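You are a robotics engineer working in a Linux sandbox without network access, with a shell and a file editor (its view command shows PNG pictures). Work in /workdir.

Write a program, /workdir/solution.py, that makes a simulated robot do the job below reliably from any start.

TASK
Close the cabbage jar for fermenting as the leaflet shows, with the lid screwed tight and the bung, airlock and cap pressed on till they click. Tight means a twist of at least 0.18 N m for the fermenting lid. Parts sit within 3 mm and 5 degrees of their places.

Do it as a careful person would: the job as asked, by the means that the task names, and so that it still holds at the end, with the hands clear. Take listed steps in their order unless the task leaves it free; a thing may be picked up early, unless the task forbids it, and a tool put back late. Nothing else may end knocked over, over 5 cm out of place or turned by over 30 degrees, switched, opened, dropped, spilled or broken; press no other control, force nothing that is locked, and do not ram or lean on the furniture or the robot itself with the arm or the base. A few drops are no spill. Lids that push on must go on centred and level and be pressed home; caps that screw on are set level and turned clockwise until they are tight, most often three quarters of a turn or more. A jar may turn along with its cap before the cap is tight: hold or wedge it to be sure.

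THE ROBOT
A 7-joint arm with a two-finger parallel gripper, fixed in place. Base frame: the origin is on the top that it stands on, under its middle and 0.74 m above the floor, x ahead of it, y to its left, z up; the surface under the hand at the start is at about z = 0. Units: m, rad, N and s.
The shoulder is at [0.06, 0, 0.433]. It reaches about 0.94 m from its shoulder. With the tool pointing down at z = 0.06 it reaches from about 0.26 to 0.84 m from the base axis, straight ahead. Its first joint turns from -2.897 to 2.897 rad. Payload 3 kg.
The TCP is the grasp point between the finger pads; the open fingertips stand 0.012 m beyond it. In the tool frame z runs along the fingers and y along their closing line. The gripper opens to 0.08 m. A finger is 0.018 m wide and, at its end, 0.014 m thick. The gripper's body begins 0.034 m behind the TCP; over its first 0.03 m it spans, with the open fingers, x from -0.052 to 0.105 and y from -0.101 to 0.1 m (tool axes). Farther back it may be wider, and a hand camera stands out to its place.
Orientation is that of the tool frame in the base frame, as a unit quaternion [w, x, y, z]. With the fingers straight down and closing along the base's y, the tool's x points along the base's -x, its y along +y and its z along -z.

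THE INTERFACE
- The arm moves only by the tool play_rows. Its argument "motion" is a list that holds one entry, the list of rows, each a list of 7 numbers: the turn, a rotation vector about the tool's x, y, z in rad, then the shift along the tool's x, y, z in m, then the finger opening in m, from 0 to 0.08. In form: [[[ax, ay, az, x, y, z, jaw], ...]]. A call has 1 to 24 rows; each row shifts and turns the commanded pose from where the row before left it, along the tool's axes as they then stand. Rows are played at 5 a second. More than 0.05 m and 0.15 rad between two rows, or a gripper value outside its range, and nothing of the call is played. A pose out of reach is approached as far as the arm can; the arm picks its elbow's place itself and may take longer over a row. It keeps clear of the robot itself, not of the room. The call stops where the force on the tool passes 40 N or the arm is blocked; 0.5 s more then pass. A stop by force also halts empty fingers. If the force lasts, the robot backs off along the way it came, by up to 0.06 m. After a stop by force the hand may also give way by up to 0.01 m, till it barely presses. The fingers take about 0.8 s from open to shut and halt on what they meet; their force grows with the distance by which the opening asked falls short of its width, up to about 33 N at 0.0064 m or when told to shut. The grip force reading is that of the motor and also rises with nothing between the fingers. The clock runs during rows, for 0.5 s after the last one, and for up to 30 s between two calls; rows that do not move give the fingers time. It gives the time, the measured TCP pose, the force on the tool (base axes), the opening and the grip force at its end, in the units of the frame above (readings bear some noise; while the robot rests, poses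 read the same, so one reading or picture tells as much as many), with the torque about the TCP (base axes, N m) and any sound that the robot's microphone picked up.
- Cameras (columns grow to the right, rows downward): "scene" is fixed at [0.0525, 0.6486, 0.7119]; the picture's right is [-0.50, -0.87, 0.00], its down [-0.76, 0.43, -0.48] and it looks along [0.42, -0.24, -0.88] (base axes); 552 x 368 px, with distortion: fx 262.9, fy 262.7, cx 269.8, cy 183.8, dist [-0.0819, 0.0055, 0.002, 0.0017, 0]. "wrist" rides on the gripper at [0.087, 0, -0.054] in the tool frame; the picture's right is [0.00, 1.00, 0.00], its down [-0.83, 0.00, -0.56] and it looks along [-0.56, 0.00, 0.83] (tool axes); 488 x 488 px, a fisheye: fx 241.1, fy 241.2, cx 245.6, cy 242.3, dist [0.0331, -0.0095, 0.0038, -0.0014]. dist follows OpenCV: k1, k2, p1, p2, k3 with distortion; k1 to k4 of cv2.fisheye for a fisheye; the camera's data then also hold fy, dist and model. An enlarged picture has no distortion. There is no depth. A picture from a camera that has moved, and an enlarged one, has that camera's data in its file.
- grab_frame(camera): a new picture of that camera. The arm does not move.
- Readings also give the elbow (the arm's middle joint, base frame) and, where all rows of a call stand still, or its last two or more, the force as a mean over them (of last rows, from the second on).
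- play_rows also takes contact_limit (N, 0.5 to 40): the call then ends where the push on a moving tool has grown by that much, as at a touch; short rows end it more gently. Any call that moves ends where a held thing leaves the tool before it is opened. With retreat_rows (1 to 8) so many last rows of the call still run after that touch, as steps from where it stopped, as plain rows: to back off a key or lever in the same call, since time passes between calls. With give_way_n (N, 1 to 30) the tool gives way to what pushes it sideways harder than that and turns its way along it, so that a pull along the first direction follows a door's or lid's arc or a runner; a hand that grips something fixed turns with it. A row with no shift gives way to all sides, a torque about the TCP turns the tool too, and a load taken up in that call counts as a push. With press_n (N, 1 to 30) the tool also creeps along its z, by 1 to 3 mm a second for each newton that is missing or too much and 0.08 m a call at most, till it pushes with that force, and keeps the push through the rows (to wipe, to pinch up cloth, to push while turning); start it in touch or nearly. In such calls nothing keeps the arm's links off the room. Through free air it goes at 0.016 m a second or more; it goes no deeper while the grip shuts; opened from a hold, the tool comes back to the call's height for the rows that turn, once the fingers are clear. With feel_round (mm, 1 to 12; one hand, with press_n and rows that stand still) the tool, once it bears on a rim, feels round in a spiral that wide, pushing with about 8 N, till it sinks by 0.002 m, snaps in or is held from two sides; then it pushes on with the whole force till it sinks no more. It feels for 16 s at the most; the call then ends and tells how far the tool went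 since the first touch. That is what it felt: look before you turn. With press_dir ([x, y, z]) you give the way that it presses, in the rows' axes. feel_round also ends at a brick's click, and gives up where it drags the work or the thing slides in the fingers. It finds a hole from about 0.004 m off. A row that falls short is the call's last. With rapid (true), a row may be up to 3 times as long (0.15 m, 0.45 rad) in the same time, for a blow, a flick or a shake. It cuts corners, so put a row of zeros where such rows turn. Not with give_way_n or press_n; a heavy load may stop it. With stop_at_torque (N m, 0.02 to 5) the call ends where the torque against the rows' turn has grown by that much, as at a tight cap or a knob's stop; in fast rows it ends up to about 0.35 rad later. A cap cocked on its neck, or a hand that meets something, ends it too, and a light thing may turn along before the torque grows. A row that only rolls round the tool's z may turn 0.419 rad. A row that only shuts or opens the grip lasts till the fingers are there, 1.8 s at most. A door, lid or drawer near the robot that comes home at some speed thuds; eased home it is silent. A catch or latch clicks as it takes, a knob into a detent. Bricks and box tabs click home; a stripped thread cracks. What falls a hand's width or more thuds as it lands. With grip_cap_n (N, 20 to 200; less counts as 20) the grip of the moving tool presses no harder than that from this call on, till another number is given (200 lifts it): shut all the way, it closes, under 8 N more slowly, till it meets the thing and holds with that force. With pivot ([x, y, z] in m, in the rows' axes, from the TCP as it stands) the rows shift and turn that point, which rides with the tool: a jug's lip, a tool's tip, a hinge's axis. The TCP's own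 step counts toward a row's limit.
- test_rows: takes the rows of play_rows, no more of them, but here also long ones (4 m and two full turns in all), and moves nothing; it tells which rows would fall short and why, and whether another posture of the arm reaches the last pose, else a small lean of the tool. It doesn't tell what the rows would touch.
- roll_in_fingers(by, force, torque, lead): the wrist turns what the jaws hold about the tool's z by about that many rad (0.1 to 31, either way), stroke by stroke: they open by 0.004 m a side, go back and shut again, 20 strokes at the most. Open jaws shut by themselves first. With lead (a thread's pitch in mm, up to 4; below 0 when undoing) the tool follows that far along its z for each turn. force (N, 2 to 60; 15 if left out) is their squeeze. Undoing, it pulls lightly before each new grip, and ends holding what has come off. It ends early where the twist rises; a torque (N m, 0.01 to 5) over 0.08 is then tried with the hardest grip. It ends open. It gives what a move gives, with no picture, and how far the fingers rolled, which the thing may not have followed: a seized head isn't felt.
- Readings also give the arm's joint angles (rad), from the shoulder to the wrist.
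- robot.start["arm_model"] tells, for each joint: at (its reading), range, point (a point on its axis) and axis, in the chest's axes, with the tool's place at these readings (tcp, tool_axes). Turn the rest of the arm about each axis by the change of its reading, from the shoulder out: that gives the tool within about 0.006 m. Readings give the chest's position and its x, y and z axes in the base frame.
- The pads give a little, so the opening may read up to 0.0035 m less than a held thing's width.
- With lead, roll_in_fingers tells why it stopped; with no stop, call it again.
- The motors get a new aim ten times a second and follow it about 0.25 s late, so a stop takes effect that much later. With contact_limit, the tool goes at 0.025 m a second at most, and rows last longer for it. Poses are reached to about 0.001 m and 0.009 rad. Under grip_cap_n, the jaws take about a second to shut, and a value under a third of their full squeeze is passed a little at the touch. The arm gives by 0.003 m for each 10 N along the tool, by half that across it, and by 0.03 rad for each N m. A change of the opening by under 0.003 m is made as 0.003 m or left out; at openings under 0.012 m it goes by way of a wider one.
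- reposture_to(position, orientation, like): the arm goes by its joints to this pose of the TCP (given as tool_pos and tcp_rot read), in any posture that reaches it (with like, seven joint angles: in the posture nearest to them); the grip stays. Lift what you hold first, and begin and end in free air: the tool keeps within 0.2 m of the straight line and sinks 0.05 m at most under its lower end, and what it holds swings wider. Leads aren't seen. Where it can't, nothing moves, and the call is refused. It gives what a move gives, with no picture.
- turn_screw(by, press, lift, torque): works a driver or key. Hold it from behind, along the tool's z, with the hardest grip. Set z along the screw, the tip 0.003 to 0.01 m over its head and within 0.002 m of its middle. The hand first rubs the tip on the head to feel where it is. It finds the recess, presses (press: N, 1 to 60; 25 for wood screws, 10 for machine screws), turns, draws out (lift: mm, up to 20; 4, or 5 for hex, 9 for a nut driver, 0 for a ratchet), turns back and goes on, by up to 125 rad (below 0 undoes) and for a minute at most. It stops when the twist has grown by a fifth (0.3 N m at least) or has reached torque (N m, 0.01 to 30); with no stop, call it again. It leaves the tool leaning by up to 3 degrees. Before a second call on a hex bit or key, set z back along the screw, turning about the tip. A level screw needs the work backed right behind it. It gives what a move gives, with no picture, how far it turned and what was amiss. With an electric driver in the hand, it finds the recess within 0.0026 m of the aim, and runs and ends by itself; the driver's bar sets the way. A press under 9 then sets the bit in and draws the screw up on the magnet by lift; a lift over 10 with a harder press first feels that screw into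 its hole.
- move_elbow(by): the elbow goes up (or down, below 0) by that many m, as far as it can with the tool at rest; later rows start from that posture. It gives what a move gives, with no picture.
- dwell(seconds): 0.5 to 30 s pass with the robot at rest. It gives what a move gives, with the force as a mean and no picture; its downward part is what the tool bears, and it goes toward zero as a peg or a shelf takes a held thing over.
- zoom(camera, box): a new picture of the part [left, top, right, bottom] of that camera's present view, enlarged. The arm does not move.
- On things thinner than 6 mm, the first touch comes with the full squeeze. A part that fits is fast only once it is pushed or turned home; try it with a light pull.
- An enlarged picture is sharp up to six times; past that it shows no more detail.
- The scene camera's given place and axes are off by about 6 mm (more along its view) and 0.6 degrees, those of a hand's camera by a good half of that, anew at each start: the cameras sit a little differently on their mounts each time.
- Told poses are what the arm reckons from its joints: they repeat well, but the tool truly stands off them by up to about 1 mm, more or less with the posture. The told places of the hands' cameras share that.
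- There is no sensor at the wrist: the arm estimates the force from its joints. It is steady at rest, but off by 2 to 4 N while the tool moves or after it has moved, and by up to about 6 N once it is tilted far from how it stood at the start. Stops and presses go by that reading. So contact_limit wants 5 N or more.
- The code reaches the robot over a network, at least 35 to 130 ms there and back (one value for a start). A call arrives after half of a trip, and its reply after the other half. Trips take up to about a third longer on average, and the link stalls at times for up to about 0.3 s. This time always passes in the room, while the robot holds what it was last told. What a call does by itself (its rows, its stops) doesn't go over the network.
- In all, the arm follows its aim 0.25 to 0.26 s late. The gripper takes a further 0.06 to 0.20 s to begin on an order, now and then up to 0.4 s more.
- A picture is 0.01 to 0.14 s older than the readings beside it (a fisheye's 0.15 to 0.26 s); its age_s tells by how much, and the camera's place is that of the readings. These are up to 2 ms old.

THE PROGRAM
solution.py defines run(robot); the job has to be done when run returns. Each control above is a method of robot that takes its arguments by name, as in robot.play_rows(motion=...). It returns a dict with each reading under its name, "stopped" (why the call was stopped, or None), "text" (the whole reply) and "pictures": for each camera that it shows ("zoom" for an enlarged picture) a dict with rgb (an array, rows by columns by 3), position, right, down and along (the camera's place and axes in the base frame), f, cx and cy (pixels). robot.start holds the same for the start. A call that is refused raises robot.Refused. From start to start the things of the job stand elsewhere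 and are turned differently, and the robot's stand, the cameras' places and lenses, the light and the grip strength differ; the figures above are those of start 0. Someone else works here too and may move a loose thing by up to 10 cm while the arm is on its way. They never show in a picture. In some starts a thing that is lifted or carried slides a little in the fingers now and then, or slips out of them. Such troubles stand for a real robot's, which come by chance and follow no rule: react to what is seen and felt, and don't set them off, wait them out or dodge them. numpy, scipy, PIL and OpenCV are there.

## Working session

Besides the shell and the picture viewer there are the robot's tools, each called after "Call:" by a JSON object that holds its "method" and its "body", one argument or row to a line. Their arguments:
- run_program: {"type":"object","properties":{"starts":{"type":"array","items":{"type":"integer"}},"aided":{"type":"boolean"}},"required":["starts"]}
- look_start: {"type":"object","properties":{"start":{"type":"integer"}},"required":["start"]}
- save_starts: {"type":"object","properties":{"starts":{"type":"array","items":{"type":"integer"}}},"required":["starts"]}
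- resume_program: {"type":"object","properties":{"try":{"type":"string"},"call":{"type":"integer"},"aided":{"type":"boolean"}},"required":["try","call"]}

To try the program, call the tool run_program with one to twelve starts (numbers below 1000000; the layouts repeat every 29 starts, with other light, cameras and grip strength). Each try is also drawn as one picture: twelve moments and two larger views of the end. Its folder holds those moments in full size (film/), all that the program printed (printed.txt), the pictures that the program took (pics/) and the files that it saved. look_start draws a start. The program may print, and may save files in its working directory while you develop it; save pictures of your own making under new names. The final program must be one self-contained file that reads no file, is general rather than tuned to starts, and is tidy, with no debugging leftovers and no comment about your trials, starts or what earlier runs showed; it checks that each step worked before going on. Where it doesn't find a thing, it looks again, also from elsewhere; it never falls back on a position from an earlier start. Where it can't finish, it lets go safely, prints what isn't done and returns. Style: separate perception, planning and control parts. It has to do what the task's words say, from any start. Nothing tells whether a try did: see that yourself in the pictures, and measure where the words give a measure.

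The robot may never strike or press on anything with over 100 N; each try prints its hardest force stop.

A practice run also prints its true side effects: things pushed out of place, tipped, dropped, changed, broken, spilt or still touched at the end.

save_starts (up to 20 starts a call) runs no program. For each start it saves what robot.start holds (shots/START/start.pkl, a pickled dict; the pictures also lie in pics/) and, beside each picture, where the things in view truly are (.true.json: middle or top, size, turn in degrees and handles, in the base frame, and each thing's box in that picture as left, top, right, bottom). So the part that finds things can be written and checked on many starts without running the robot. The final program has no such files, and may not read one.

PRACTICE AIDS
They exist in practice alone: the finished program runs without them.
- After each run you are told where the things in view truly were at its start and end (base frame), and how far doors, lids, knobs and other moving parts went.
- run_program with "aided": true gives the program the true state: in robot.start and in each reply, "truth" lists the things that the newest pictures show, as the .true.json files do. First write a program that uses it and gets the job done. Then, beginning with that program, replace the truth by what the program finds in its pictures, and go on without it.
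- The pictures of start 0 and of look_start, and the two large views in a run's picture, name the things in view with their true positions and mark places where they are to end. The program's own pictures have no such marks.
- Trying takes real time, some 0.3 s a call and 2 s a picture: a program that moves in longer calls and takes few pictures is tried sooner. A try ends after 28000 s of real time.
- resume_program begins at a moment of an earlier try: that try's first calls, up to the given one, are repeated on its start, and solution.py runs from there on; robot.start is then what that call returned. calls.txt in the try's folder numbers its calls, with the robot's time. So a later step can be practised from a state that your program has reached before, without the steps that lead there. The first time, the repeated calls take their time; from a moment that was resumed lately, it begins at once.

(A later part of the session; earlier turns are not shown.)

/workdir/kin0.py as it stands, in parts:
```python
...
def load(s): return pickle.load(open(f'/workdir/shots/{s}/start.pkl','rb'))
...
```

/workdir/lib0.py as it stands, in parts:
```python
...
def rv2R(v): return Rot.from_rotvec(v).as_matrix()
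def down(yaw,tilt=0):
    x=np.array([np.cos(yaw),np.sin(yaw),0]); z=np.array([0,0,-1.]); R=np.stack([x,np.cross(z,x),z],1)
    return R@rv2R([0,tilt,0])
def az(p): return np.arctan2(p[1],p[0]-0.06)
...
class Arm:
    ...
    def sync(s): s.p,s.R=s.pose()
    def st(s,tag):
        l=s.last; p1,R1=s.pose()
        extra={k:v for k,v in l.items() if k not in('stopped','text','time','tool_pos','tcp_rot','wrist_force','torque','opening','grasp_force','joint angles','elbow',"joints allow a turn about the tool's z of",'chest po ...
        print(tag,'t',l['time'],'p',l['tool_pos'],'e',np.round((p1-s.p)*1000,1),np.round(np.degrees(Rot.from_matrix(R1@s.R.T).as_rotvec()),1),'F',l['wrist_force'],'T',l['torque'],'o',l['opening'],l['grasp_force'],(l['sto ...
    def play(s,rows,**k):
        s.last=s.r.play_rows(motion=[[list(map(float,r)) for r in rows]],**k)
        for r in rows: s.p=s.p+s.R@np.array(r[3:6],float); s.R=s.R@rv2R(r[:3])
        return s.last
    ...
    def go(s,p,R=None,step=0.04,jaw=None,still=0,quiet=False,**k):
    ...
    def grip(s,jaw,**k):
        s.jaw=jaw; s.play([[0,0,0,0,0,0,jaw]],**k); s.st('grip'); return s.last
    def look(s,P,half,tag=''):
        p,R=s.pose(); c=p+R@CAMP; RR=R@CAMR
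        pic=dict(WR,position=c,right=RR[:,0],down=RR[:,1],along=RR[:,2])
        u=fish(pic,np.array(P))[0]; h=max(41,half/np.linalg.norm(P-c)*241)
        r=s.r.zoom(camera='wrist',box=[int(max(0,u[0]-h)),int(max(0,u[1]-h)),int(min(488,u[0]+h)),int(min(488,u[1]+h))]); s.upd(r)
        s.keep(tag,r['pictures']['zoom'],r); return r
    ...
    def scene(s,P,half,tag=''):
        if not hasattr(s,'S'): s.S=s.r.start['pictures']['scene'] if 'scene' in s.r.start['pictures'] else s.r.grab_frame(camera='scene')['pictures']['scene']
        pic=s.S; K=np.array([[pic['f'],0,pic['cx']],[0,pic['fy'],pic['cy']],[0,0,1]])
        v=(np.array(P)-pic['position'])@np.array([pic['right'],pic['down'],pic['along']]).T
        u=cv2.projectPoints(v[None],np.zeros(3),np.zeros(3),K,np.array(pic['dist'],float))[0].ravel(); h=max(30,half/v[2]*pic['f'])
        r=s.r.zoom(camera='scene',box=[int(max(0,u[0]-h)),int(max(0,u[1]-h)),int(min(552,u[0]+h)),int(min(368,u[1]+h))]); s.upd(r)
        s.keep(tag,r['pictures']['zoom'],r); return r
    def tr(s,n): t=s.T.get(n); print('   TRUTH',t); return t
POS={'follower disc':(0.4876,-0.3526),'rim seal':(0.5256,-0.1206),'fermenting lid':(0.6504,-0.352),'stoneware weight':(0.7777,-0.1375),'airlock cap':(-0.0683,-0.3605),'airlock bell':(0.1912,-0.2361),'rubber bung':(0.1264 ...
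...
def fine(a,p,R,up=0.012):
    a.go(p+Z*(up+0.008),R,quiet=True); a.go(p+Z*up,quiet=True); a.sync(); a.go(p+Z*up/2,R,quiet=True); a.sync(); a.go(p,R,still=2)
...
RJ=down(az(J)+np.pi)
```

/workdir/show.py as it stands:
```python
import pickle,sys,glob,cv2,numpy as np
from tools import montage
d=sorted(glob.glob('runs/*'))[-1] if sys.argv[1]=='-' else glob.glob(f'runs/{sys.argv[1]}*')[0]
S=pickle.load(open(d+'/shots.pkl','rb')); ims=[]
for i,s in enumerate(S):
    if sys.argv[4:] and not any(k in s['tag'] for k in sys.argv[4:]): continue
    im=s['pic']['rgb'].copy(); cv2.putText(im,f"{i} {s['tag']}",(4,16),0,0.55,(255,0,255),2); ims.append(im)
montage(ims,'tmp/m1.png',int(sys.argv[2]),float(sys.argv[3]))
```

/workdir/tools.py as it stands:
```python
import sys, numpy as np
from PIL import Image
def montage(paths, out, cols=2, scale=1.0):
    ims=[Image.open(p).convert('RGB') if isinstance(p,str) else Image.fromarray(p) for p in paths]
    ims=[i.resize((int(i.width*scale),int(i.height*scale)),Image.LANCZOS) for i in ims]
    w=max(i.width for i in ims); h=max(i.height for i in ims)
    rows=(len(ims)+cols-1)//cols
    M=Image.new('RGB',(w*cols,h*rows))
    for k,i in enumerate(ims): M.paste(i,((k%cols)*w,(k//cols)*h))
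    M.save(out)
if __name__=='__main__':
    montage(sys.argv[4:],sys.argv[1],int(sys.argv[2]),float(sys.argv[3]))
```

View /workdir/tmp/m1.png

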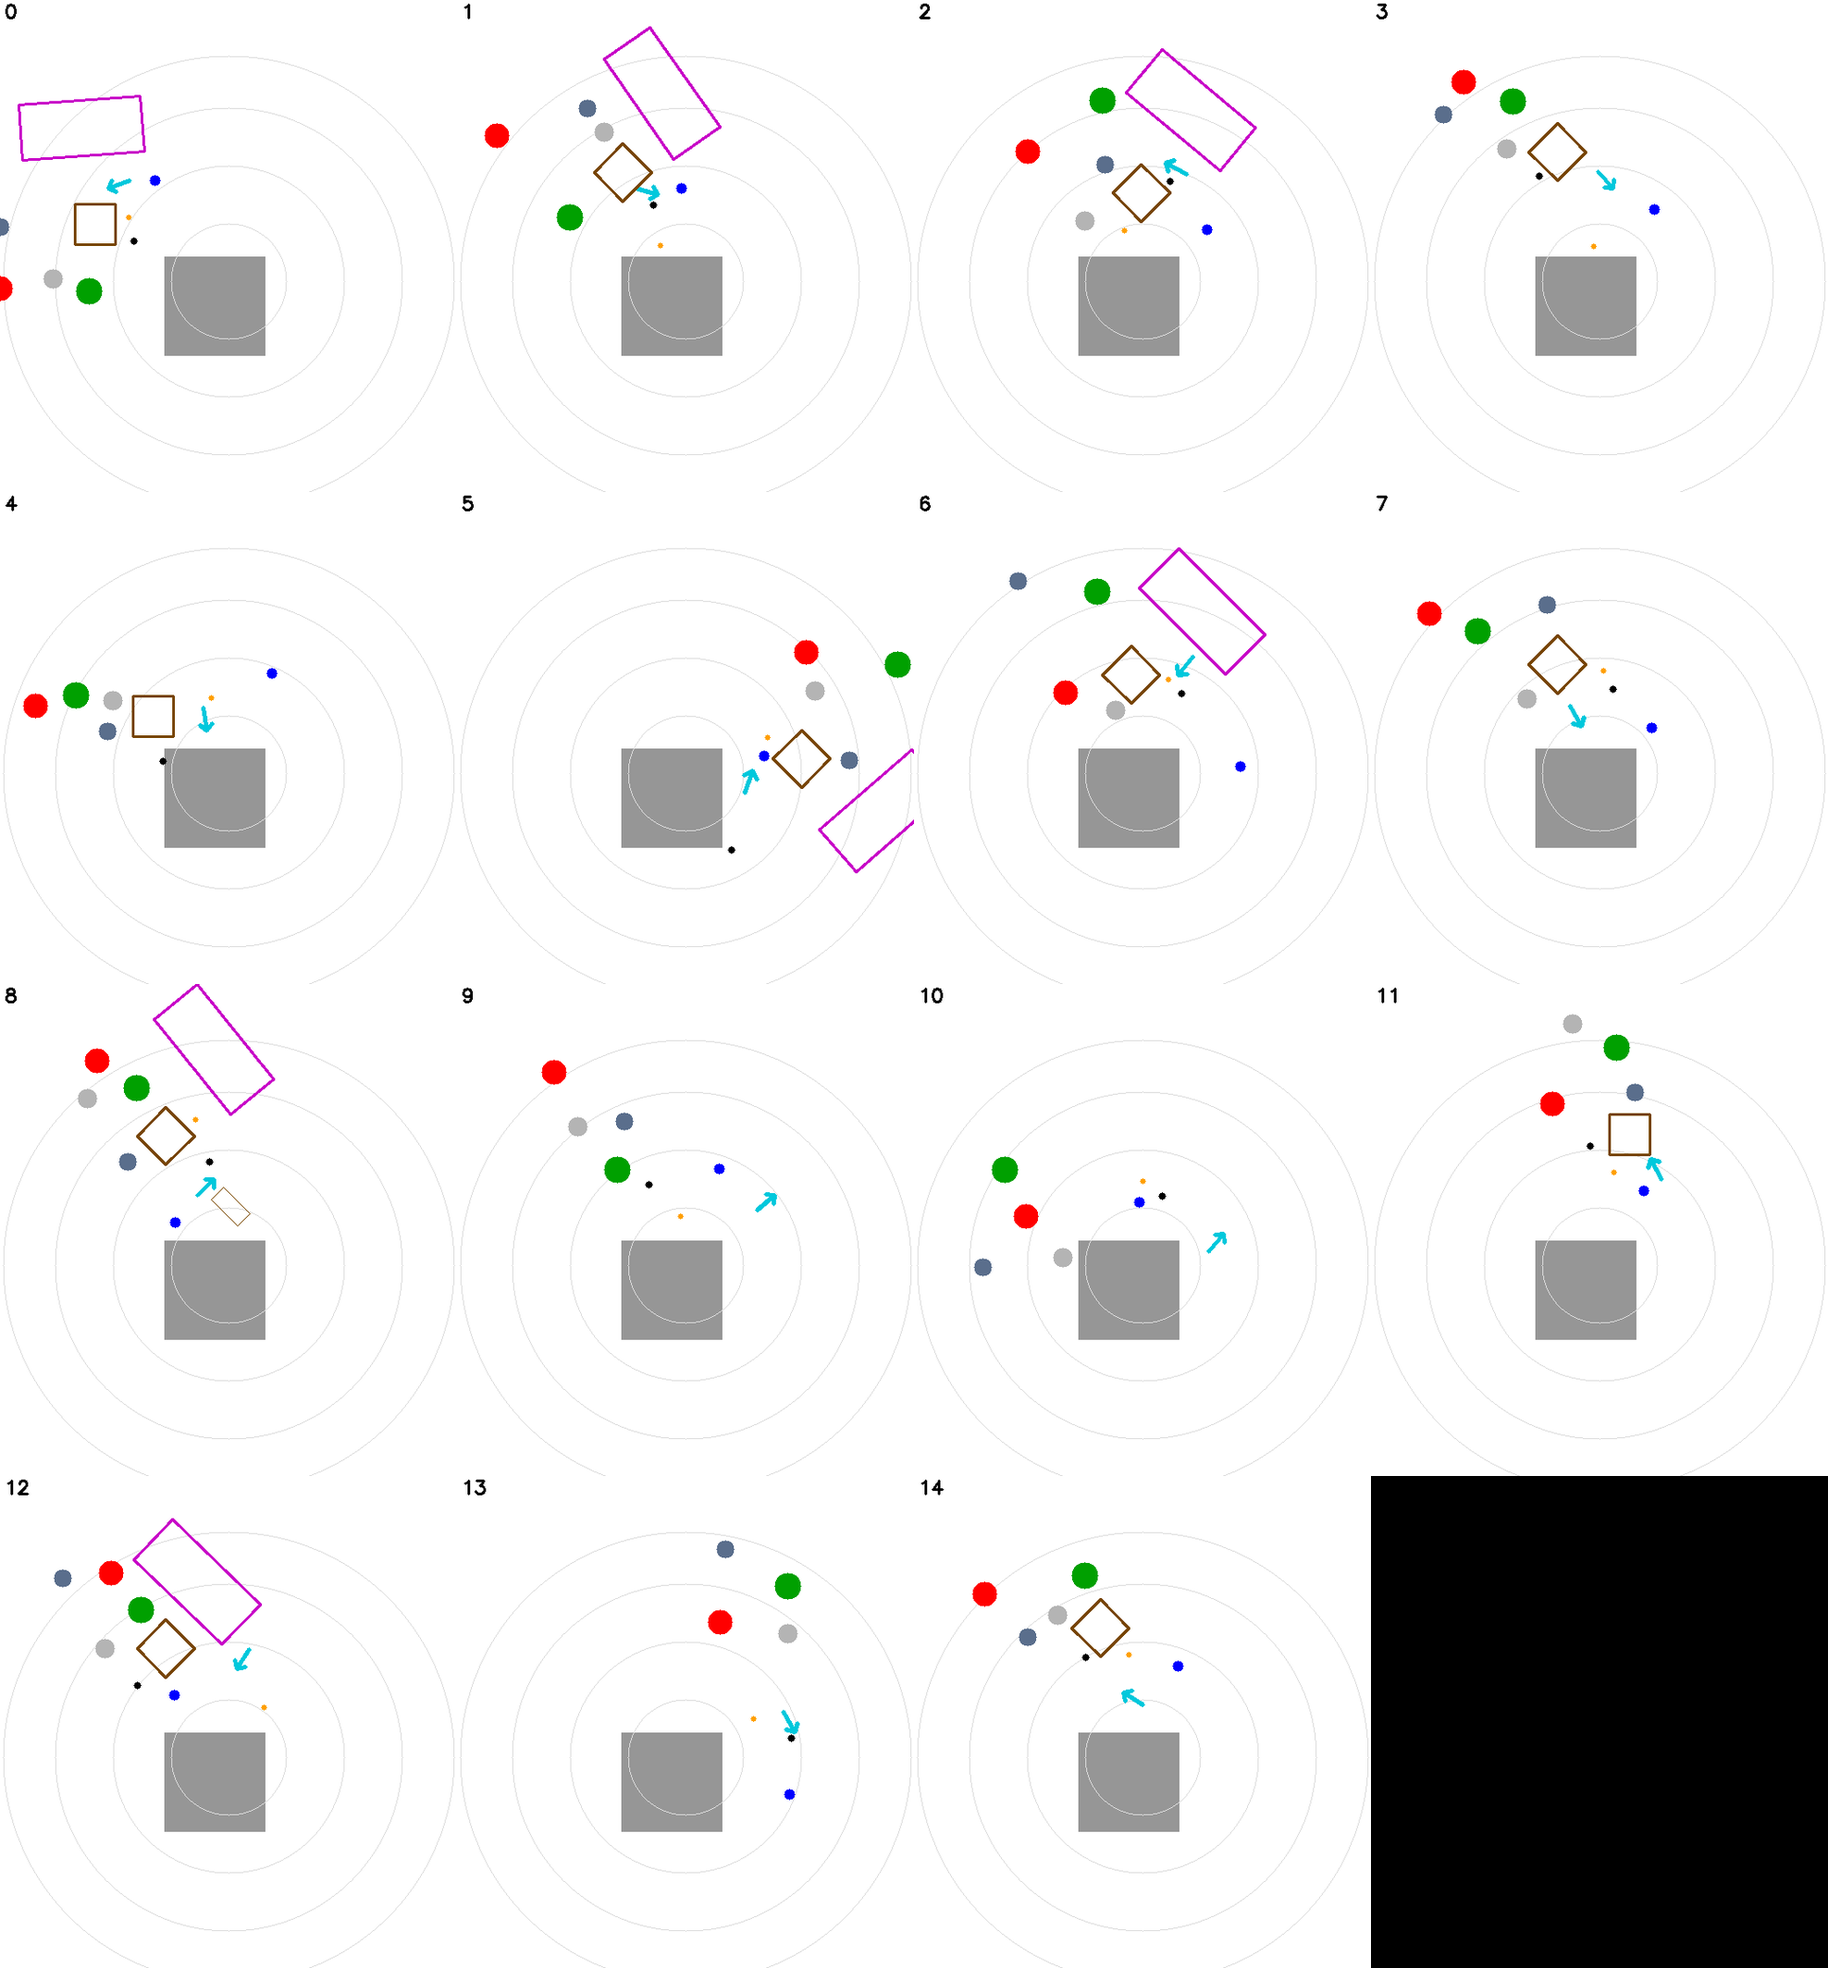

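```bash
cd /workdir; python3 - <<'E'
import pickle,glob
T={}
for f in glob.glob('runs/*start13/shots.pkl'):
    for s in pickle.load(open(f,'rb')):
        for t in s['truth'] or []:
            if t['name'] in('leaflet','cabbage jar','drying block','green cabbage','kraut spoon','kraut mixing bowl'): T[t['name']]=t
for t in T.values(): print(t)
S=pickle.load(open('runs/012_start13/shots.pkl','rb'))
for s in S[-4:]: print(s['tag'],'::',s['last']['text'],'\n')
E
```

```text
{'name': 'cabbage jar', 'centre': [0.36, -0.255, 0.079], 'size': [0.094, 0.094, 0.138], 'yaw': -180.0, 'tilt': 0, 'foot_top_z': [0.01, 0.148]}
{'name': 'leaflet', 'centre': [0.346, -0.537, 0.133], 'size': [0.42, 0.193, 0.265], 'yaw': 175.0, 'tilt': 0, 'foot_top_z': [0.0, 0.265]}
{'name': 'drying block', 'centre': [0.03, -0.24, 0.011], 'size': [0.13, 0.06, 0.022], 'yaw': -180.0, 'tilt': 0, 'foot_top_z': [0.0, 0.022]}
{'name': 'kraut spoon', 'centre': [-0.04, -0.63, 0.008], 'size': [0.299, 0.048, 0.016], 'yaw': -168.0, 'tilt': 0, 'foot_top_z': [0.0, 0.016], 'handles': [[0.019, -0.618, 0.006]]}
{'name': 'green cabbage', 'centre': [-0.22, -0.59, 0.068], 'size': [0.155, 0.147, 0.137], 'yaw': -180.0, 'tilt': 0, 'foot_top_z': [0.0, 0.137]}
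{'name': 'kraut mixing bowl', 'centre': [0.89, -0.56, 0.063], 'size': [0.26, 0.256, 0.125], 'yaw': -180.0, 'tilt': 0, 'foot_top_z': [0.0, 0.125]}
bung hover :: time: 198.0
tool_pos: [0.3602, -0.2547, 0.2153]
tcp_rot: [0.001, 0.347, 0.938, -0.002]
wrist_force: [0.5, -0.7, -1.7]
mean force: [0.72, -0.75, -1.7]
torque: [0.02, -0.03, -0.11]
opening: 0.0217
grasp_force: 4.8
joint angles: [0.843, 0.218, -1.438, 2.726, 0.522, 0.436, -0.363]
elbow: [0.174, 0.0049, 0.7391]
joints allow a turn about the tool's z of: [2.793, -3.491]
chest position: [0.0001, 0.0, 0.4329]
chest axes: [[1.0, 0.0, 0.0], [0.0, 1.0, 0.0], [0.0, 0.0, 1.0]] 

bung down :: time: 200.2
tool_pos: [0.3608, -0.255, 0.1858]
tcp_rot: [0.0, 0.347, 0.938, -0.002]
wrist_force: [-1.4, 0.5, -1.4]
torque: [-0.16, -0.13, -0.08]
opening: 0.0247
grasp_force: 11.3
joint angles: [0.494, 0.284, -1.051, 2.698, 0.698, 0.382, -0.49]
elbow: [0.2071, -0.002, 0.7252]
joints allow a turn about the tool's z of: [2.967, -3.491]
chest position: [0.0002, 0.0, 0.4329]
chest axes: [[1.0, 0.0, 0.0], [0.0, 1.0, 0.0], [0.0, 0.0, 1.0]]
stopped in row 2: the force on the tool changed by as much as was asked; the commanded pose now lies on the row's line, as far along as the tool got 

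bung released :: time: 202.7
tool_pos: [0.3598, -0.2552, 0.2198]
tcp_rot: [0.0, 0.347, 0.938, -0.002]
wrist_force: [-0.1, 1.0, -0.8]
mean force: [-0.07, 1.34, -0.75]
torque: [-0.15, 0.01, 0.03]
opening: 0.0395
grasp_force: 0.1
joint angles: [0.906, 0.185, -1.518, 2.733, 0.443, 0.435, -0.309]
elbow: [0.1631, -0.0021, 0.7431]
joints allow a turn about the tool's z of: [2.793, -4.363]
chest position: [0.0001, 0.0, 0.4329]
chest axes: [[1.0, 0.0, 0.0], [0.0, 1.0, 0.0], [0.0, 0.0, 1.0]] 

bung pressed :: time: 218.0
tool_pos: [0.3604, -0.2543, 0.2233]
tcp_rot: [0.0, 0.347, 0.938, 0.0]
wrist_force: [0.4, 1.0, -2.6]
mean force: [0.39, 0.99, -2.57]
torque: [-0.19, 0.07, -0.17]
opening: 0.0
grasp_force: 33.5
joint angles: [1.0, 0.127, -1.639, 2.74, 0.309, 0.428, -0.213]
elbow: [0.1479, -0.0149, 0.747]
joints allow a turn about the tool's z of: [2.793, -3.491]
chest position: [0.0001, 0.0, 0.4329]
chest axes: [[1.0, 0.0, 0.0], [0.0, 1.0, 0.0], [0.0, 0.0, 1.0]] 
```

```bash
cd /workdir; python3 - <<'E'
s=open('lib0.py').read()
s=s.replace("""(l['stopped'] or '')[:60],{k:v for k,v in extra.items() if not k.startswith('stopped in')} or '')""","""'|'.join(x for x in l['text'].split('\\n') if not x.startswith(('time','tool_pos','tcp_rot','wrist_force','torque:','opening','grasp_force','joint angles','elbow','joints allow','chest'))),[k for k in extra if k!='mean force'] or '')""")
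s+='''
def tilted(a,theta):
    """tool for an airlock whose stem points along a"""
    a=np.array(a,float); z=-Z*np.cos(theta)+a*np.sin(theta); x=a*np.cos(theta)+Z*np.sin(theta)
    return np.stack([x,np.cross(z,x),z],1)
'''
open('lib0.py','w').write(s)
E
cat > body.py <<'E'
def run(robot):
    a=Arm(robot); a.jaw=0.06
    n='rubber bung'; c=np.array([*POS[n],0]); R=down(az(c)+np.pi-1.3)
    a.go([*a.p[:2],0.26],quiet=True); a.go(c+Z*0.26,R,quiet=True,jaw=0.04)
    fine(a,c+Z*0.06,R); a.go(c+Z*0.023,R,contact_limit=8)
    a.grip(0.022)
    a.go(c+Z*0.26,quiet=True)
    a.go(J+Z*0.26,RJ,quiet=True); J2=np.array([0.3603,-0.2548,0]); fine(a,J2+Z*0.20,RJ)
    for z in (0.194,0.192,0.190,0.188):
        a.go(J2+Z*z,RJ,still=2)
    a.look(J+Z*0.18,0.04,'bung down'); a.tr(n)
    a.grip(0.04); a.go(J2+Z*0.22,still=2); a.look(J+Z*0.18,0.04,'bung released'); a.tr(n)
    a.grip(0); a.sync(); a.go(J2+Z*0.203,RJ)
    for f in (4,8,12,16,20,25,30):
        a.play([[0,0,0,0,0,0,0]]*6,press_n=f); a.st('press %d'%f); a.sync()
    a.go(J2+Z*0.25,still=2); a.sync(); a.look(J+Z*0.18,0.04,'bung pressed'); a.tr(n)
    n='airlock'; ax=np.array([-0.866,-0.5,0]); c=np.array([0.181,-0.357,0]); R=tilted(ax,0)
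    a.go([*a.p[:2],0.28],quiet=True); a.go(c+Z*0.28,R,quiet=True,jaw=0.055); g=c-ax*0.008
    fine(a,g+Z*0.06,R); a.look(c+Z*0.017,0.05,'airlock above'); a.tr(n); a.go(g+Z*0.017,R,contact_limit=8)
    for w in (0.036,0.032,0.028): a.grip(w)
    a.look(c+Z*0.017,0.05,'airlock held'); a.tr(n)
    a.go(g+Z*0.28,quiet=True); F=np.array([0.45,0,0]); R=tilted([-1,0,0],0)
    a.go(F+Z*0.28,R); fine(a,F+Z*0.03,R); a.go(F+Z*0.016,R,contact_limit=6); a.grip(0.055); a.go(F+Z*0.08,still=2)
    a.look(F+Z*0.017,0.05,'airlock down'); a.tr(n)
E
cat lib0.py body.py > solution.py
```

```text
(no output)
```

Call:
{"method": "resume_program", "body": {
  "try": "010_start13",
  "call": 125,
  "aided": true
}}

```text
start 13: the program ran to its end; ended at 245 s after 55 calls; force stops 1, the hardest at 40 N; side effects: none; picture: runs/013_start13/film.png
truly, at the start (base frame, m): follower disc middle [0.487, -0.353, 0.025], turned -88.0 degrees; stoneware weight middle [0.778, -0.138, 0.02], turned -135.0 degrees; rim seal middle [0.526, -0.121, 0.006], turned 115.0 degrees; airlock bell middle [0.191, -0.236, 0.016], turned 126.0 degrees; fermenting lid middle [0.65, -0.352, 0.021], turned 87.0 degrees; rubber bung middle [0.126, -0.364, 0.011], turned -21.0 degrees; airlock middle [0.181, -0.357, 0.017], turned -150.0 degrees; airlock cap middle [-0.069, -0.36, 0.008], turned 46.0 degrees
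truly, at the end (base frame, m): follower disc middle [0.36, -0.255, 0.119], turned -92.0 degrees; airlock bell middle [0.191, -0.236, 0.016], turned 126.0 degrees; fermenting lid middle [0.36, -0.255, 0.151], turned -119.0 degrees; rubber bung middle [0.36, -0.255, 0.173], turned 90.0 degrees; airlock middle [0.443, -0.003, 0.017], turned -91.0 degrees; airlock cap middle [-0.069, -0.36, 0.008], turned 46.0 degrees; cabbage jar middle [0.36, -0.255, 0.079], turned 175.0 degrees
0.3533, 0.0594] e [ 0.2 -0.3 -0.6] [ 0.1 -0.2  0. ] F [0.7, 0.2, 0.9] T [-0.12, -0.02, -0.16] o 0.0547 0.1 mean force: [0.89, -0.05, 0.43]|stops so far: 1, the hardest at 40 N ['stops so far']
   TRUTH {'name': 'airlock', 'centre': [0.181, -0.357, 0.017], 'size': [0.034, 0.034, 0.079], 'yaw': -150.0, 'tilt': 90, 'foot_top_z': [0.0, 0.034]}
go t 225.8 p [0.1883, -0.3533, 0.0166] e [ 0.4 -0.3 -0.4] [ 0.1 -0.2 -0.1] F [-0.3, 2.0, -1.6] T [-0.32, -0.1, -0.04] o 0.0547 0.0 stops so far: 1, the hardest at 40 N ['stops so far']
grip t 226.8 p [0.1884, -0.3531, 0.0165] e [ 0.5 -0.1 -0.5] [ 0.1 -0.2  0. ] F [-0.4, 1.7, -1.5] T [-0.28, -0.12, -0.04] o 0.0357 0.0 mean force: [-0.45, 1.73, -1.5]|stops so far: 1, the hardest at 40 N ['stops so far']
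grip t 228.1 p [0.1883, -0.3531, 0.0165] e [ 0.4 -0.1 -0.5] [ 0.1 -0.2  0. ] F [-0.5, 1.7, -1.5] T [-0.28, -0.11, -0.04] o 0.0331 20.1 mean force: [-0.52, 1.77, -1.43]|stops so far: 1, the hardest at 40 N ['stops so far']
grip t 229.4 p [0.1883, -0.3531, 0.0165] e [ 0.4 -0.1 -0.5] [ 0.1 -0.2  0. ] F [-0.4, 1.7, -1.5] T [-0.29, -0.11, -0.03] o 0.0331 25.6 mean force: [-0.5, 1.78, -1.45]|stops so far: 1, the hardest at 40 N ['stops so far']
   TRUTH {'name': 'airlock', 'centre': [0.181, -0.357, 0.017], 'size': [0.034, 0.034, 0.079], 'yaw': -78.0, 'tilt': 90, 'foot_top_z': [0.0, 0.034]}
go t 235.8 p [0.4497, -0.0016, 0.2808] e [-0.3 -1.6  0.8] [ 0.1 -0.1  0. ] F [0.2, 1.8, 0.0] T [-0.33, 0.04, -0.18] o 0.0331 24.0 stops so far: 1, the hardest at 40 N ['stops so far']
go t 241.1 p [0.4499, 0.0, 0.0295] e [-0.1  0.  -0.5] [-0.2 -0.  -0.3] F [1.3, 1.4, -0.8] T [-0.24, 0.1, -0.16] o 0.0331 24.6 mean force: [1.1, 0.99, -0.64]|stops so far: 1, the hardest at 40 N ['stops so far']
go t 242.2 p [0.4502, 0.0003, 0.0156] e [ 0.2  0.3 -0.4] [-0.2 -0.  -0.3] F [-0.1, 0.5, -0.7] T [-0.26, -0.3, -0.1] o 0.0331 24.7 stops so far: 1, the hardest at 40 N ['stops so far']
grip t 243.4 p [0.4501, 0.0003, 0.0155] e [ 0.1  0.3 -0.5] [-0.2 -0.  -0.3] F [-0.1, 0.6, -0.6] T [-0.26, -0.3, -0.1] o 0.0547 0.2 mean force: [-0.09, 0.5, -0.56]|stops so far: 1, the hardest at 40 N ['stops so far']
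go t 244.8 p [0.4497, 0.0009, 0.0796] e [-0.3  0.9 -0.4] [-0.2 -0.  -0.3] F [0.4, 0.5, -0.9] T [-0.24, 0.02, -0.18] o 0.0547 0.0 mean force: [0.03, 0.24, -0.98]|stops so far: 1, the hardest at 40 N ['stops so far']
   TRUTH {'name': 'airlock', 'centre': [0.443, -0.003, 0.017], 'size': [0.034, 0.034, 0.079], 'yaw': -91.0, 'tilt': 90, 'foot_top_z': [-0.004, 0.038]}
```

```bash
cd /workdir; cut -c1-330 runs/013_start13/printed.txt | head -34; python3 show.py - 3 1.0
```

```text
go t 180.3 p [0.1262, -0.3634, 0.0602] e [-0.2  0.5  0.2] [-0.1 -0.   0. ] F [0.3, 0.4, -1.4] T [-0.18, -0.13, 0.06] o 0.0399 0.1 mean force: [0.24, 0.41, -1.54] 
go t 182.3 p [0.1267, -0.3639, 0.023] e [ 0.3  0.  -0. ] [-0.1 -0.   0. ] F [0.5, 0.2, -0.2] T [-0.17, 0.1, 0.0] o 0.0399 0.0  
grip t 183.3 p [0.1266, -0.3639, 0.0232] e [0.2 0.  0.2] [-0.1 -0.   0. ] F [0.4, 0.1, -0.1] T [-0.17, 0.1, -0.01] o 0.0224 3.2 mean force: [0.48, 0.21, -0.08] 
go t 192.4 p [0.3593, -0.2551, 0.2005] e [-1.  -0.3  0.5] [-0.3 -0.   0. ] F [-0.4, 0.6, -1.3] T [-0.16, -0.07, -0.03] o 0.0243 11.3 mean force: [-0.32, 0.59, -1.31] 
go t 193.6 p [0.3596, -0.2549, 0.1942] e [-0.7 -0.1  0.2] [-0.3 -0.   0. ] F [0.9, 0.4, -0.4] T [-0.04, -0.01, -0.1] o 0.0243 11.5 mean force: [0.56, 0.74, -0.43] 
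go t 194.8 p [0.3598, -0.2546, 0.1922] e [-0.5  0.2  0.2] [-0.3 -0.   0. ] F [1.6, 2.8, -0.4] T [-0.18, -0.07, -0.1] o 0.0243 11.5 mean force: [1.35, 2.89, -0.22] 
go t 196.0 p [0.3597, -0.2546, 0.1902] e [-0.6  0.2  0.2] [-0.3 -0.   0. ] F [0.3, 0.2, -2.1] T [0.09, -0.13, -0.12] o 0.0243 11.8 mean force: [0.25, 0.1, -2.08] 
go t 197.2 p [0.3598, -0.2548, 0.1882] e [-0.5  0.   0.2] [-0.3 -0.   0. ] F [0.9, 0.3, -0.6] T [-0.04, -0.01, -0.12] o 0.0243 11.4 mean force: [1.08, 0.65, -0.44] 
   TRUTH {'name': 'rubber bung', 'centre': [0.36, -0.255, 0.175], 'size': [0.025, 0.025, 0.021], 'yaw': 90.0, 'tilt': 0, 'foot_top_z': [0.165, 0.186]}
grip t 198.4 p [0.3598, -0.2548, 0.1882] e [-0.5  0.   0.2] [-0.3 -0.   0. ] F [0.6, 0.1, -0.5] T [-0.05, -0.03, -0.13] o 0.0407 0.0 mean force: [0.71, 0.23, -0.53] 
go t 199.7 p [0.3603, -0.2547, 0.2203] e [0.  0.1 0.3] [-0.3 -0.   0. ] F [0.1, -0.1, -0.9] T [-0.01, -0.03, -0.21] o 0.0407 0.1 mean force: [0.09, -0.09, -0.95] 
   TRUTH {'name': 'rubber bung', 'centre': [0.36, -0.255, 0.173], 'size': [0.025, 0.025, 0.021], 'yaw': 90.0, 'tilt': 0, 'foot_top_z': [0.163, 0.184]}
grip t 201.2 p [0.3603, -0.2548, 0.2203] e [0.  0.  0.3] [-0.3 -0.   0. ] F [0.0, -0.1, -0.9] T [-0.02, -0.04, -0.22] o 0.0 29.1 mean force: [0.09, -0.09, -0.93] 
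go t 202.0 p [0.36, -0.255, 0.203] e [-0.3 -0.2  0. ] [-0.2  0.1 -0.2] F [0.1, 0.5, -2.5] T [-0.08, -0.07, -0.01] o 0.0 29.2  
press 4 t 203.8 p [0.3598, -0.2549, 0.196] e [-0.5 -0.1 -7. ] [-0.1  0.  -0. ] F [-1.8, 2.3, 8.4] T [-0.01, 0.08, -0.12] o 0.0 28.8 mean force: [-1.15, 1.08, 2.38] 
press 8 t 205.6 p [0.3598, -0.255, 0.196] e [ 0.  -0.1  0. ] [ 0.1 -0.  -0. ] F [-2.6, 3.2, 10.4] T [-0.01, 0.09, -0.12] o 0.0 29.7 mean force: [-2.04, 2.62, 8.17] 
press 12 t 207.3 p [0.3598, -0.255, 0.196] e [0. 0. 0.] [0. 0. 0.] F [-4.0, 4.6, 15.3] T [-0.01, 0.09, -0.11] o 0.0 29.1 mean force: [-3.45, 4.05, 13.02] 
press 16 t 209.1 p [0.3598, -0.2551, 0.196] e [ 0.  -0.1  0. ] [0. 0. 0.] F [-4.0, 4.8, 15.4] T [-0.01, 0.1, -0.12] o 0.0 29.2 mean force: [-4.2, 4.83, 15.94] 
press 20 t 210.9 p [0.3599, -0.2551, 0.196] e [0.1 0.  0. ] [0. 0. 0.] F [-5.3, 5.9, 20.2] T [-0.01, 0.1, -0.13] o 0.0 29.3 mean force: [-5.29, 5.86, 20.04] 
press 25 t 212.7 p [0.3599, -0.2552, 0.196] e [ 0.  -0.1  0. ] [0. 0. 0.] F [-6.6, 7.2, 25.4] T [-0.01, 0.13, -0.13] o 0.0 28.9 mean force: [-6.53, 7.0, 24.98] 
press 30 t 213.8 p [0.36, -0.2554, 0.196] e [ 0.1 -0.2  0. ] [0.  0.1 0. ] F [-1.5, 0.5, 0.5] T [-0.1, -0.13, -0.12] o 0.0 0.1 mean force: [-8.14, 8.25, 31.02]|stops so far: 1, the hardest at 40 N|stopped in row 3: the force on the tool passed its limit at 40 N (the readings are from after the stop); the commanded pose is now th
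go t 215.5 p [0.3603, -0.2548, 0.25] e [ 0. -0.  0.] [-0.  -0.1 -0. ] F [-0.2, 0.2, -2.7] T [-0.14, -0.1, -0.11] o 0.0 0.1 mean force: [-0.37, 0.46, -2.44]|stops so far: 1, the hardest at 40 N ['stops so far']
   TRUTH {'name': 'rubber bung', 'centre': [0.36, -0.255, 0.173], 'size': [0.025, 0.025, 0.021], 'yaw': 90.0, 'tilt': 0, 'foot_top_z': [0.163, 0.184]}
go t 223.4 p [0.1881, -0.3533, 0.0594] e [ 0.2 -0.3 -0.6] [ 0.1 -0.2  0. ] F [0.7, 0.2, 0.9] T [-0.12, -0.02, -0.16] o 0.0547 0.1 mean force: [0.89, -0.05, 0.43]|stops so far: 1, the hardest at 40 N ['stops so far']
   TRUTH {'name': 'airlock', 'centre': [0.181, -0.357, 0.017], 'size': [0.034, 0.034, 0.079], 'yaw': -150.0, 'tilt': 90, 'foot_top_z': [0.0, 0.034]}
go t 225.8 p [0.1883, -0.3533, 0.0166] e [ 0.4 -0.3 -0.4] [ 0.1 -0.2 -0.1] F [-0.3, 2.0, -1.6] T [-0.32, -0.1, -0.04] o 0.0547 0.0 stops so far: 1, the hardest at 40 N ['stops so far']
grip t 226.8 p [0.1884, -0.3531, 0.0165] e [ 0.5 -0.1 -0.5] [ 0.1 -0.2  0. ] F [-0.4, 1.7, -1.5] T [-0.28, -0.12, -0.04] o 0.0357 0.0 mean force: [-0.45, 1.73, -1.5]|stops so far: 1, the hardest at 40 N ['stops so far']
grip t 228.1 p [0.1883, -0.3531, 0.0165] e [ 0.4 -0.1 -0.5] [ 0.1 -0.2  0. ] F [-0.5, 1.7, -1.5] T [-0.28, -0.11, -0.04] o 0.0331 20.1 mean force: [-0.52, 1.77, -1.43]|stops so far: 1, the hardest at 40 N ['stops so far']
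grip t 229.4 p [0.1883, -0.3531, 0.0165] e [ 0.4 -0.1 -0.5] [ 0.1 -0.2  0. ] F [-0.4, 1.7, -1.5] T [-0.29, -0.11, -0.03] o 0.0331 25.6 mean force: [-0.5, 1.78, -1.45]|stops so far: 1, the hardest at 40 N ['stops so far']
   TRUTH {'name': 'airlock', 'centre': [0.181, -0.357, 0.017], 'size': [0.034, 0.034, 0.079], 'yaw': -78.0, 'tilt': 90, 'foot_top_z': [0.0, 0.034]}
go t 235.8 p [0.4497, -0.0016, 0.2808] e [-0.3 -1.6  0.8] [ 0.1 -0.1  0. ] F [0.2, 1.8, 0.0] T [-0.33, 0.04, -0.18] o 0.0331 24.0 stops so far: 1, the hardest at 40 N ['stops so far']
go t 241.1 p [0.4499, 0.0, 0.0295] e [-0.1  0.  -0.5] [-0.2 -0.  -0.3] F [1.3, 1.4, -0.8] T [-0.24, 0.1, -0.16] o 0.0331 24.6 mean force: [1.1, 0.99, -0.64]|stops so far: 1, the hardest at 40 N ['stops so far']
go t 242.2 p [0.4502, 0.0003, 0.0156] e [ 0.2  0.3 -0.4] [-0.2 -0.  -0.3] F [-0.1, 0.5, -0.7] T [-0.26, -0.3, -0.1] o 0.0331 24.7 stops so far: 1, the hardest at 40 N ['stops so far']
grip t 243.4 p [0.4501, 0.0003, 0.0155] e [ 0.1  0.3 -0.5] [-0.2 -0.  -0.3] F [-0.1, 0.6, -0.6] T [-0.26, -0.3, -0.1] o 0.0547 0.2 mean force: [-0.09, 0.5, -0.56]|stops so far: 1, the hardest at 40 N ['stops so far']
```

View /workdir/tmp/m1.png

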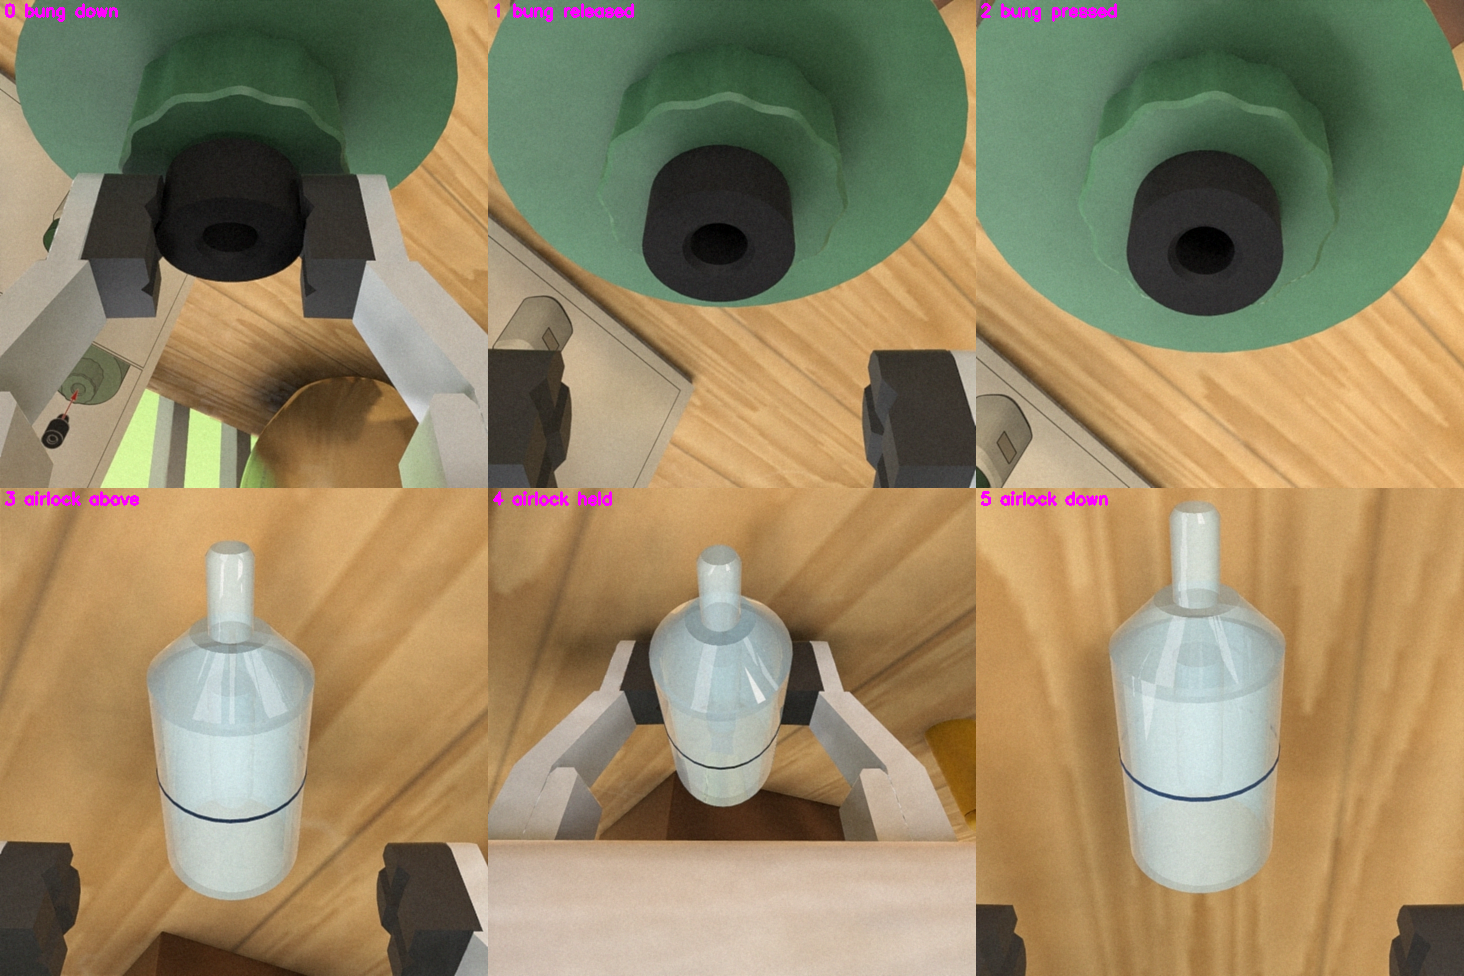

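View /workdir/runs/013_start13/film.png

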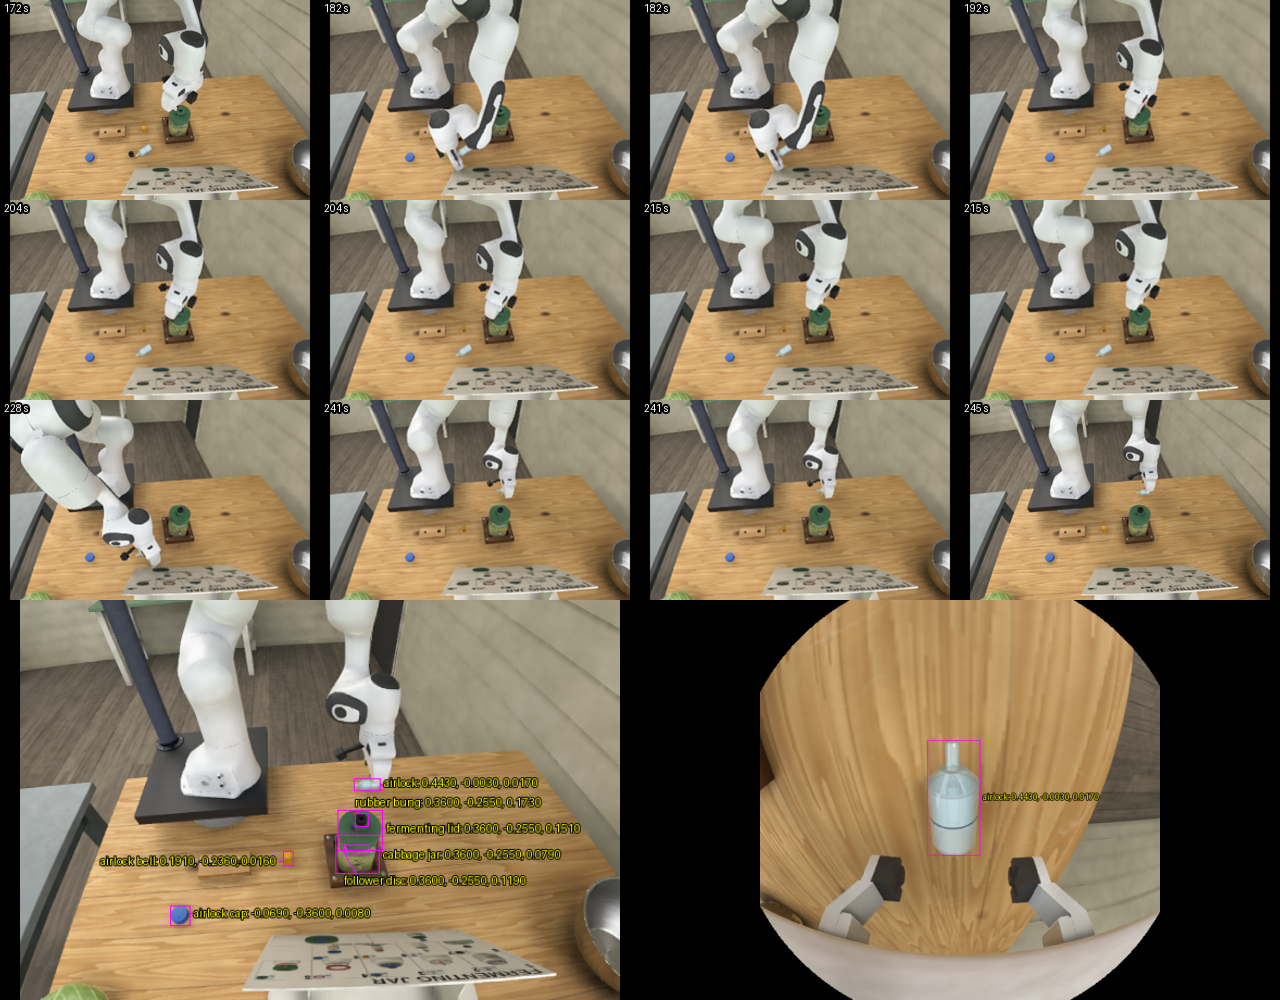

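```bash
cd /workdir; grep -il "click\|sound\|heard\|thud" runs/*/*.txt; ls runs/013_start13 runs/013_start13/film; sed -n 1,3p runs/013_start13/calls.txt; tail -58 runs/013_start13/calls.txt | tr '\n' ';'
```

```text
runs/013_start13:
calls.txt
film
film.png
pics
printed.txt
shots.pkl
solution.py

runs/013_start13/film:
00_172s.png
01_182s.png
02_182s.png
03_192s.png
04_204s.png
05_204s.png
06_215s.png
07_215s.png
08_228s.png
09_241s.png
10_241s.png
11_245s.png
1 0.7 s play_rows
2 3.7 s play_rows
3 5.5 s play_rows
123 170.4 s play_rows;124 171.8 s play_rows;125 171.9 s zoom;126 172.8 s play_rows;127 176.0 s play_rows;128 177.5 s play_rows;129 178.3 s play_rows;130 179.1 s play_rows;131 180.3 s play_rows;132 182.3 s play_rows;133 183.3 s play_rows;134 185.2 s play_rows;135 188.7 s play_rows;136 189.7 s play_rows;137 190.5 s play_rows;138 191.3 s play_rows;139 192.4 s play_rows;140 193.6 s play_rows;141 194.8 s play_rows;142 196.0 s play_rows;143 197.2 s play_rows;144 197.2 s zoom;145 198.4 s play_rows;146 199.7 s play_rows;147 199.8 s zoom;148 201.2 s play_rows;149 202.0 s play_rows;150 203.8 s play_rows;151 205.6 s play_rows;152 207.3 s play_rows;153 209.1 s play_rows;154 210.9 s play_rows;155 212.7 s play_rows;156 213.8 s play_rows;157 215.5 s play_rows;158 215.6 s zoom;159 216.5 s play_rows;160 218.9 s play_rows;161 220.7 s play_rows;162 221.5 s play_rows;163 222.3 s play_rows;164 223.4 s play_rows;165 223.5 s zoom;166 225.8 s play_rows;167 226.8 s play_rows;168 228.1 s play_rows;169 229.4 s play_rows;170 229.5 s zoom;171 232.3 s play_rows;172 235.8 s play_rows;173 237.6 s play_rows;174 239.2 s play_rows;175 239.9 s play_rows;176 241.1 s play_rows;177 242.2 s play_rows;178 243.4 s play_rows;179 244.8 s play_rows;180 244.9 s zoom;
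```

```bash
cd /workdir; cat > body.py <<'E'
def run(robot):
    a=Arm(robot); a.jaw=0.04; n='rubber bung'; J2=np.array([0.3603,-0.2548,0])
    a.grip(0.04)
    o=np.array([np.cos(az(J)),np.sin(az(J)),0])
    R=tilted([0,0,0],0) if 0 else RJ@rv2R([0,-0.7,0])
    a.go(J2+Z*0.235,R,still=2); a.look(J+Z*0.175,0.025,'side'); a.scene(J+Z*0.17,0.05,'scene')
    a.go(J2+Z*0.235,RJ); fine(a,J2+Z*0.20,RJ); a.go(J2+Z*0.187,RJ,still=2)
    a.grip(0.016)
    for z in (0.188,0.189,0.191,0.193,0.196,0.2):
        a.go(J2+Z*z,RJ,still=3); a.look(J+Z*0.18,0.04,'pull %.3f'%z); a.tr(n)
E
cat lib0.py body.py > solution.py
```

```text
(no output)
```

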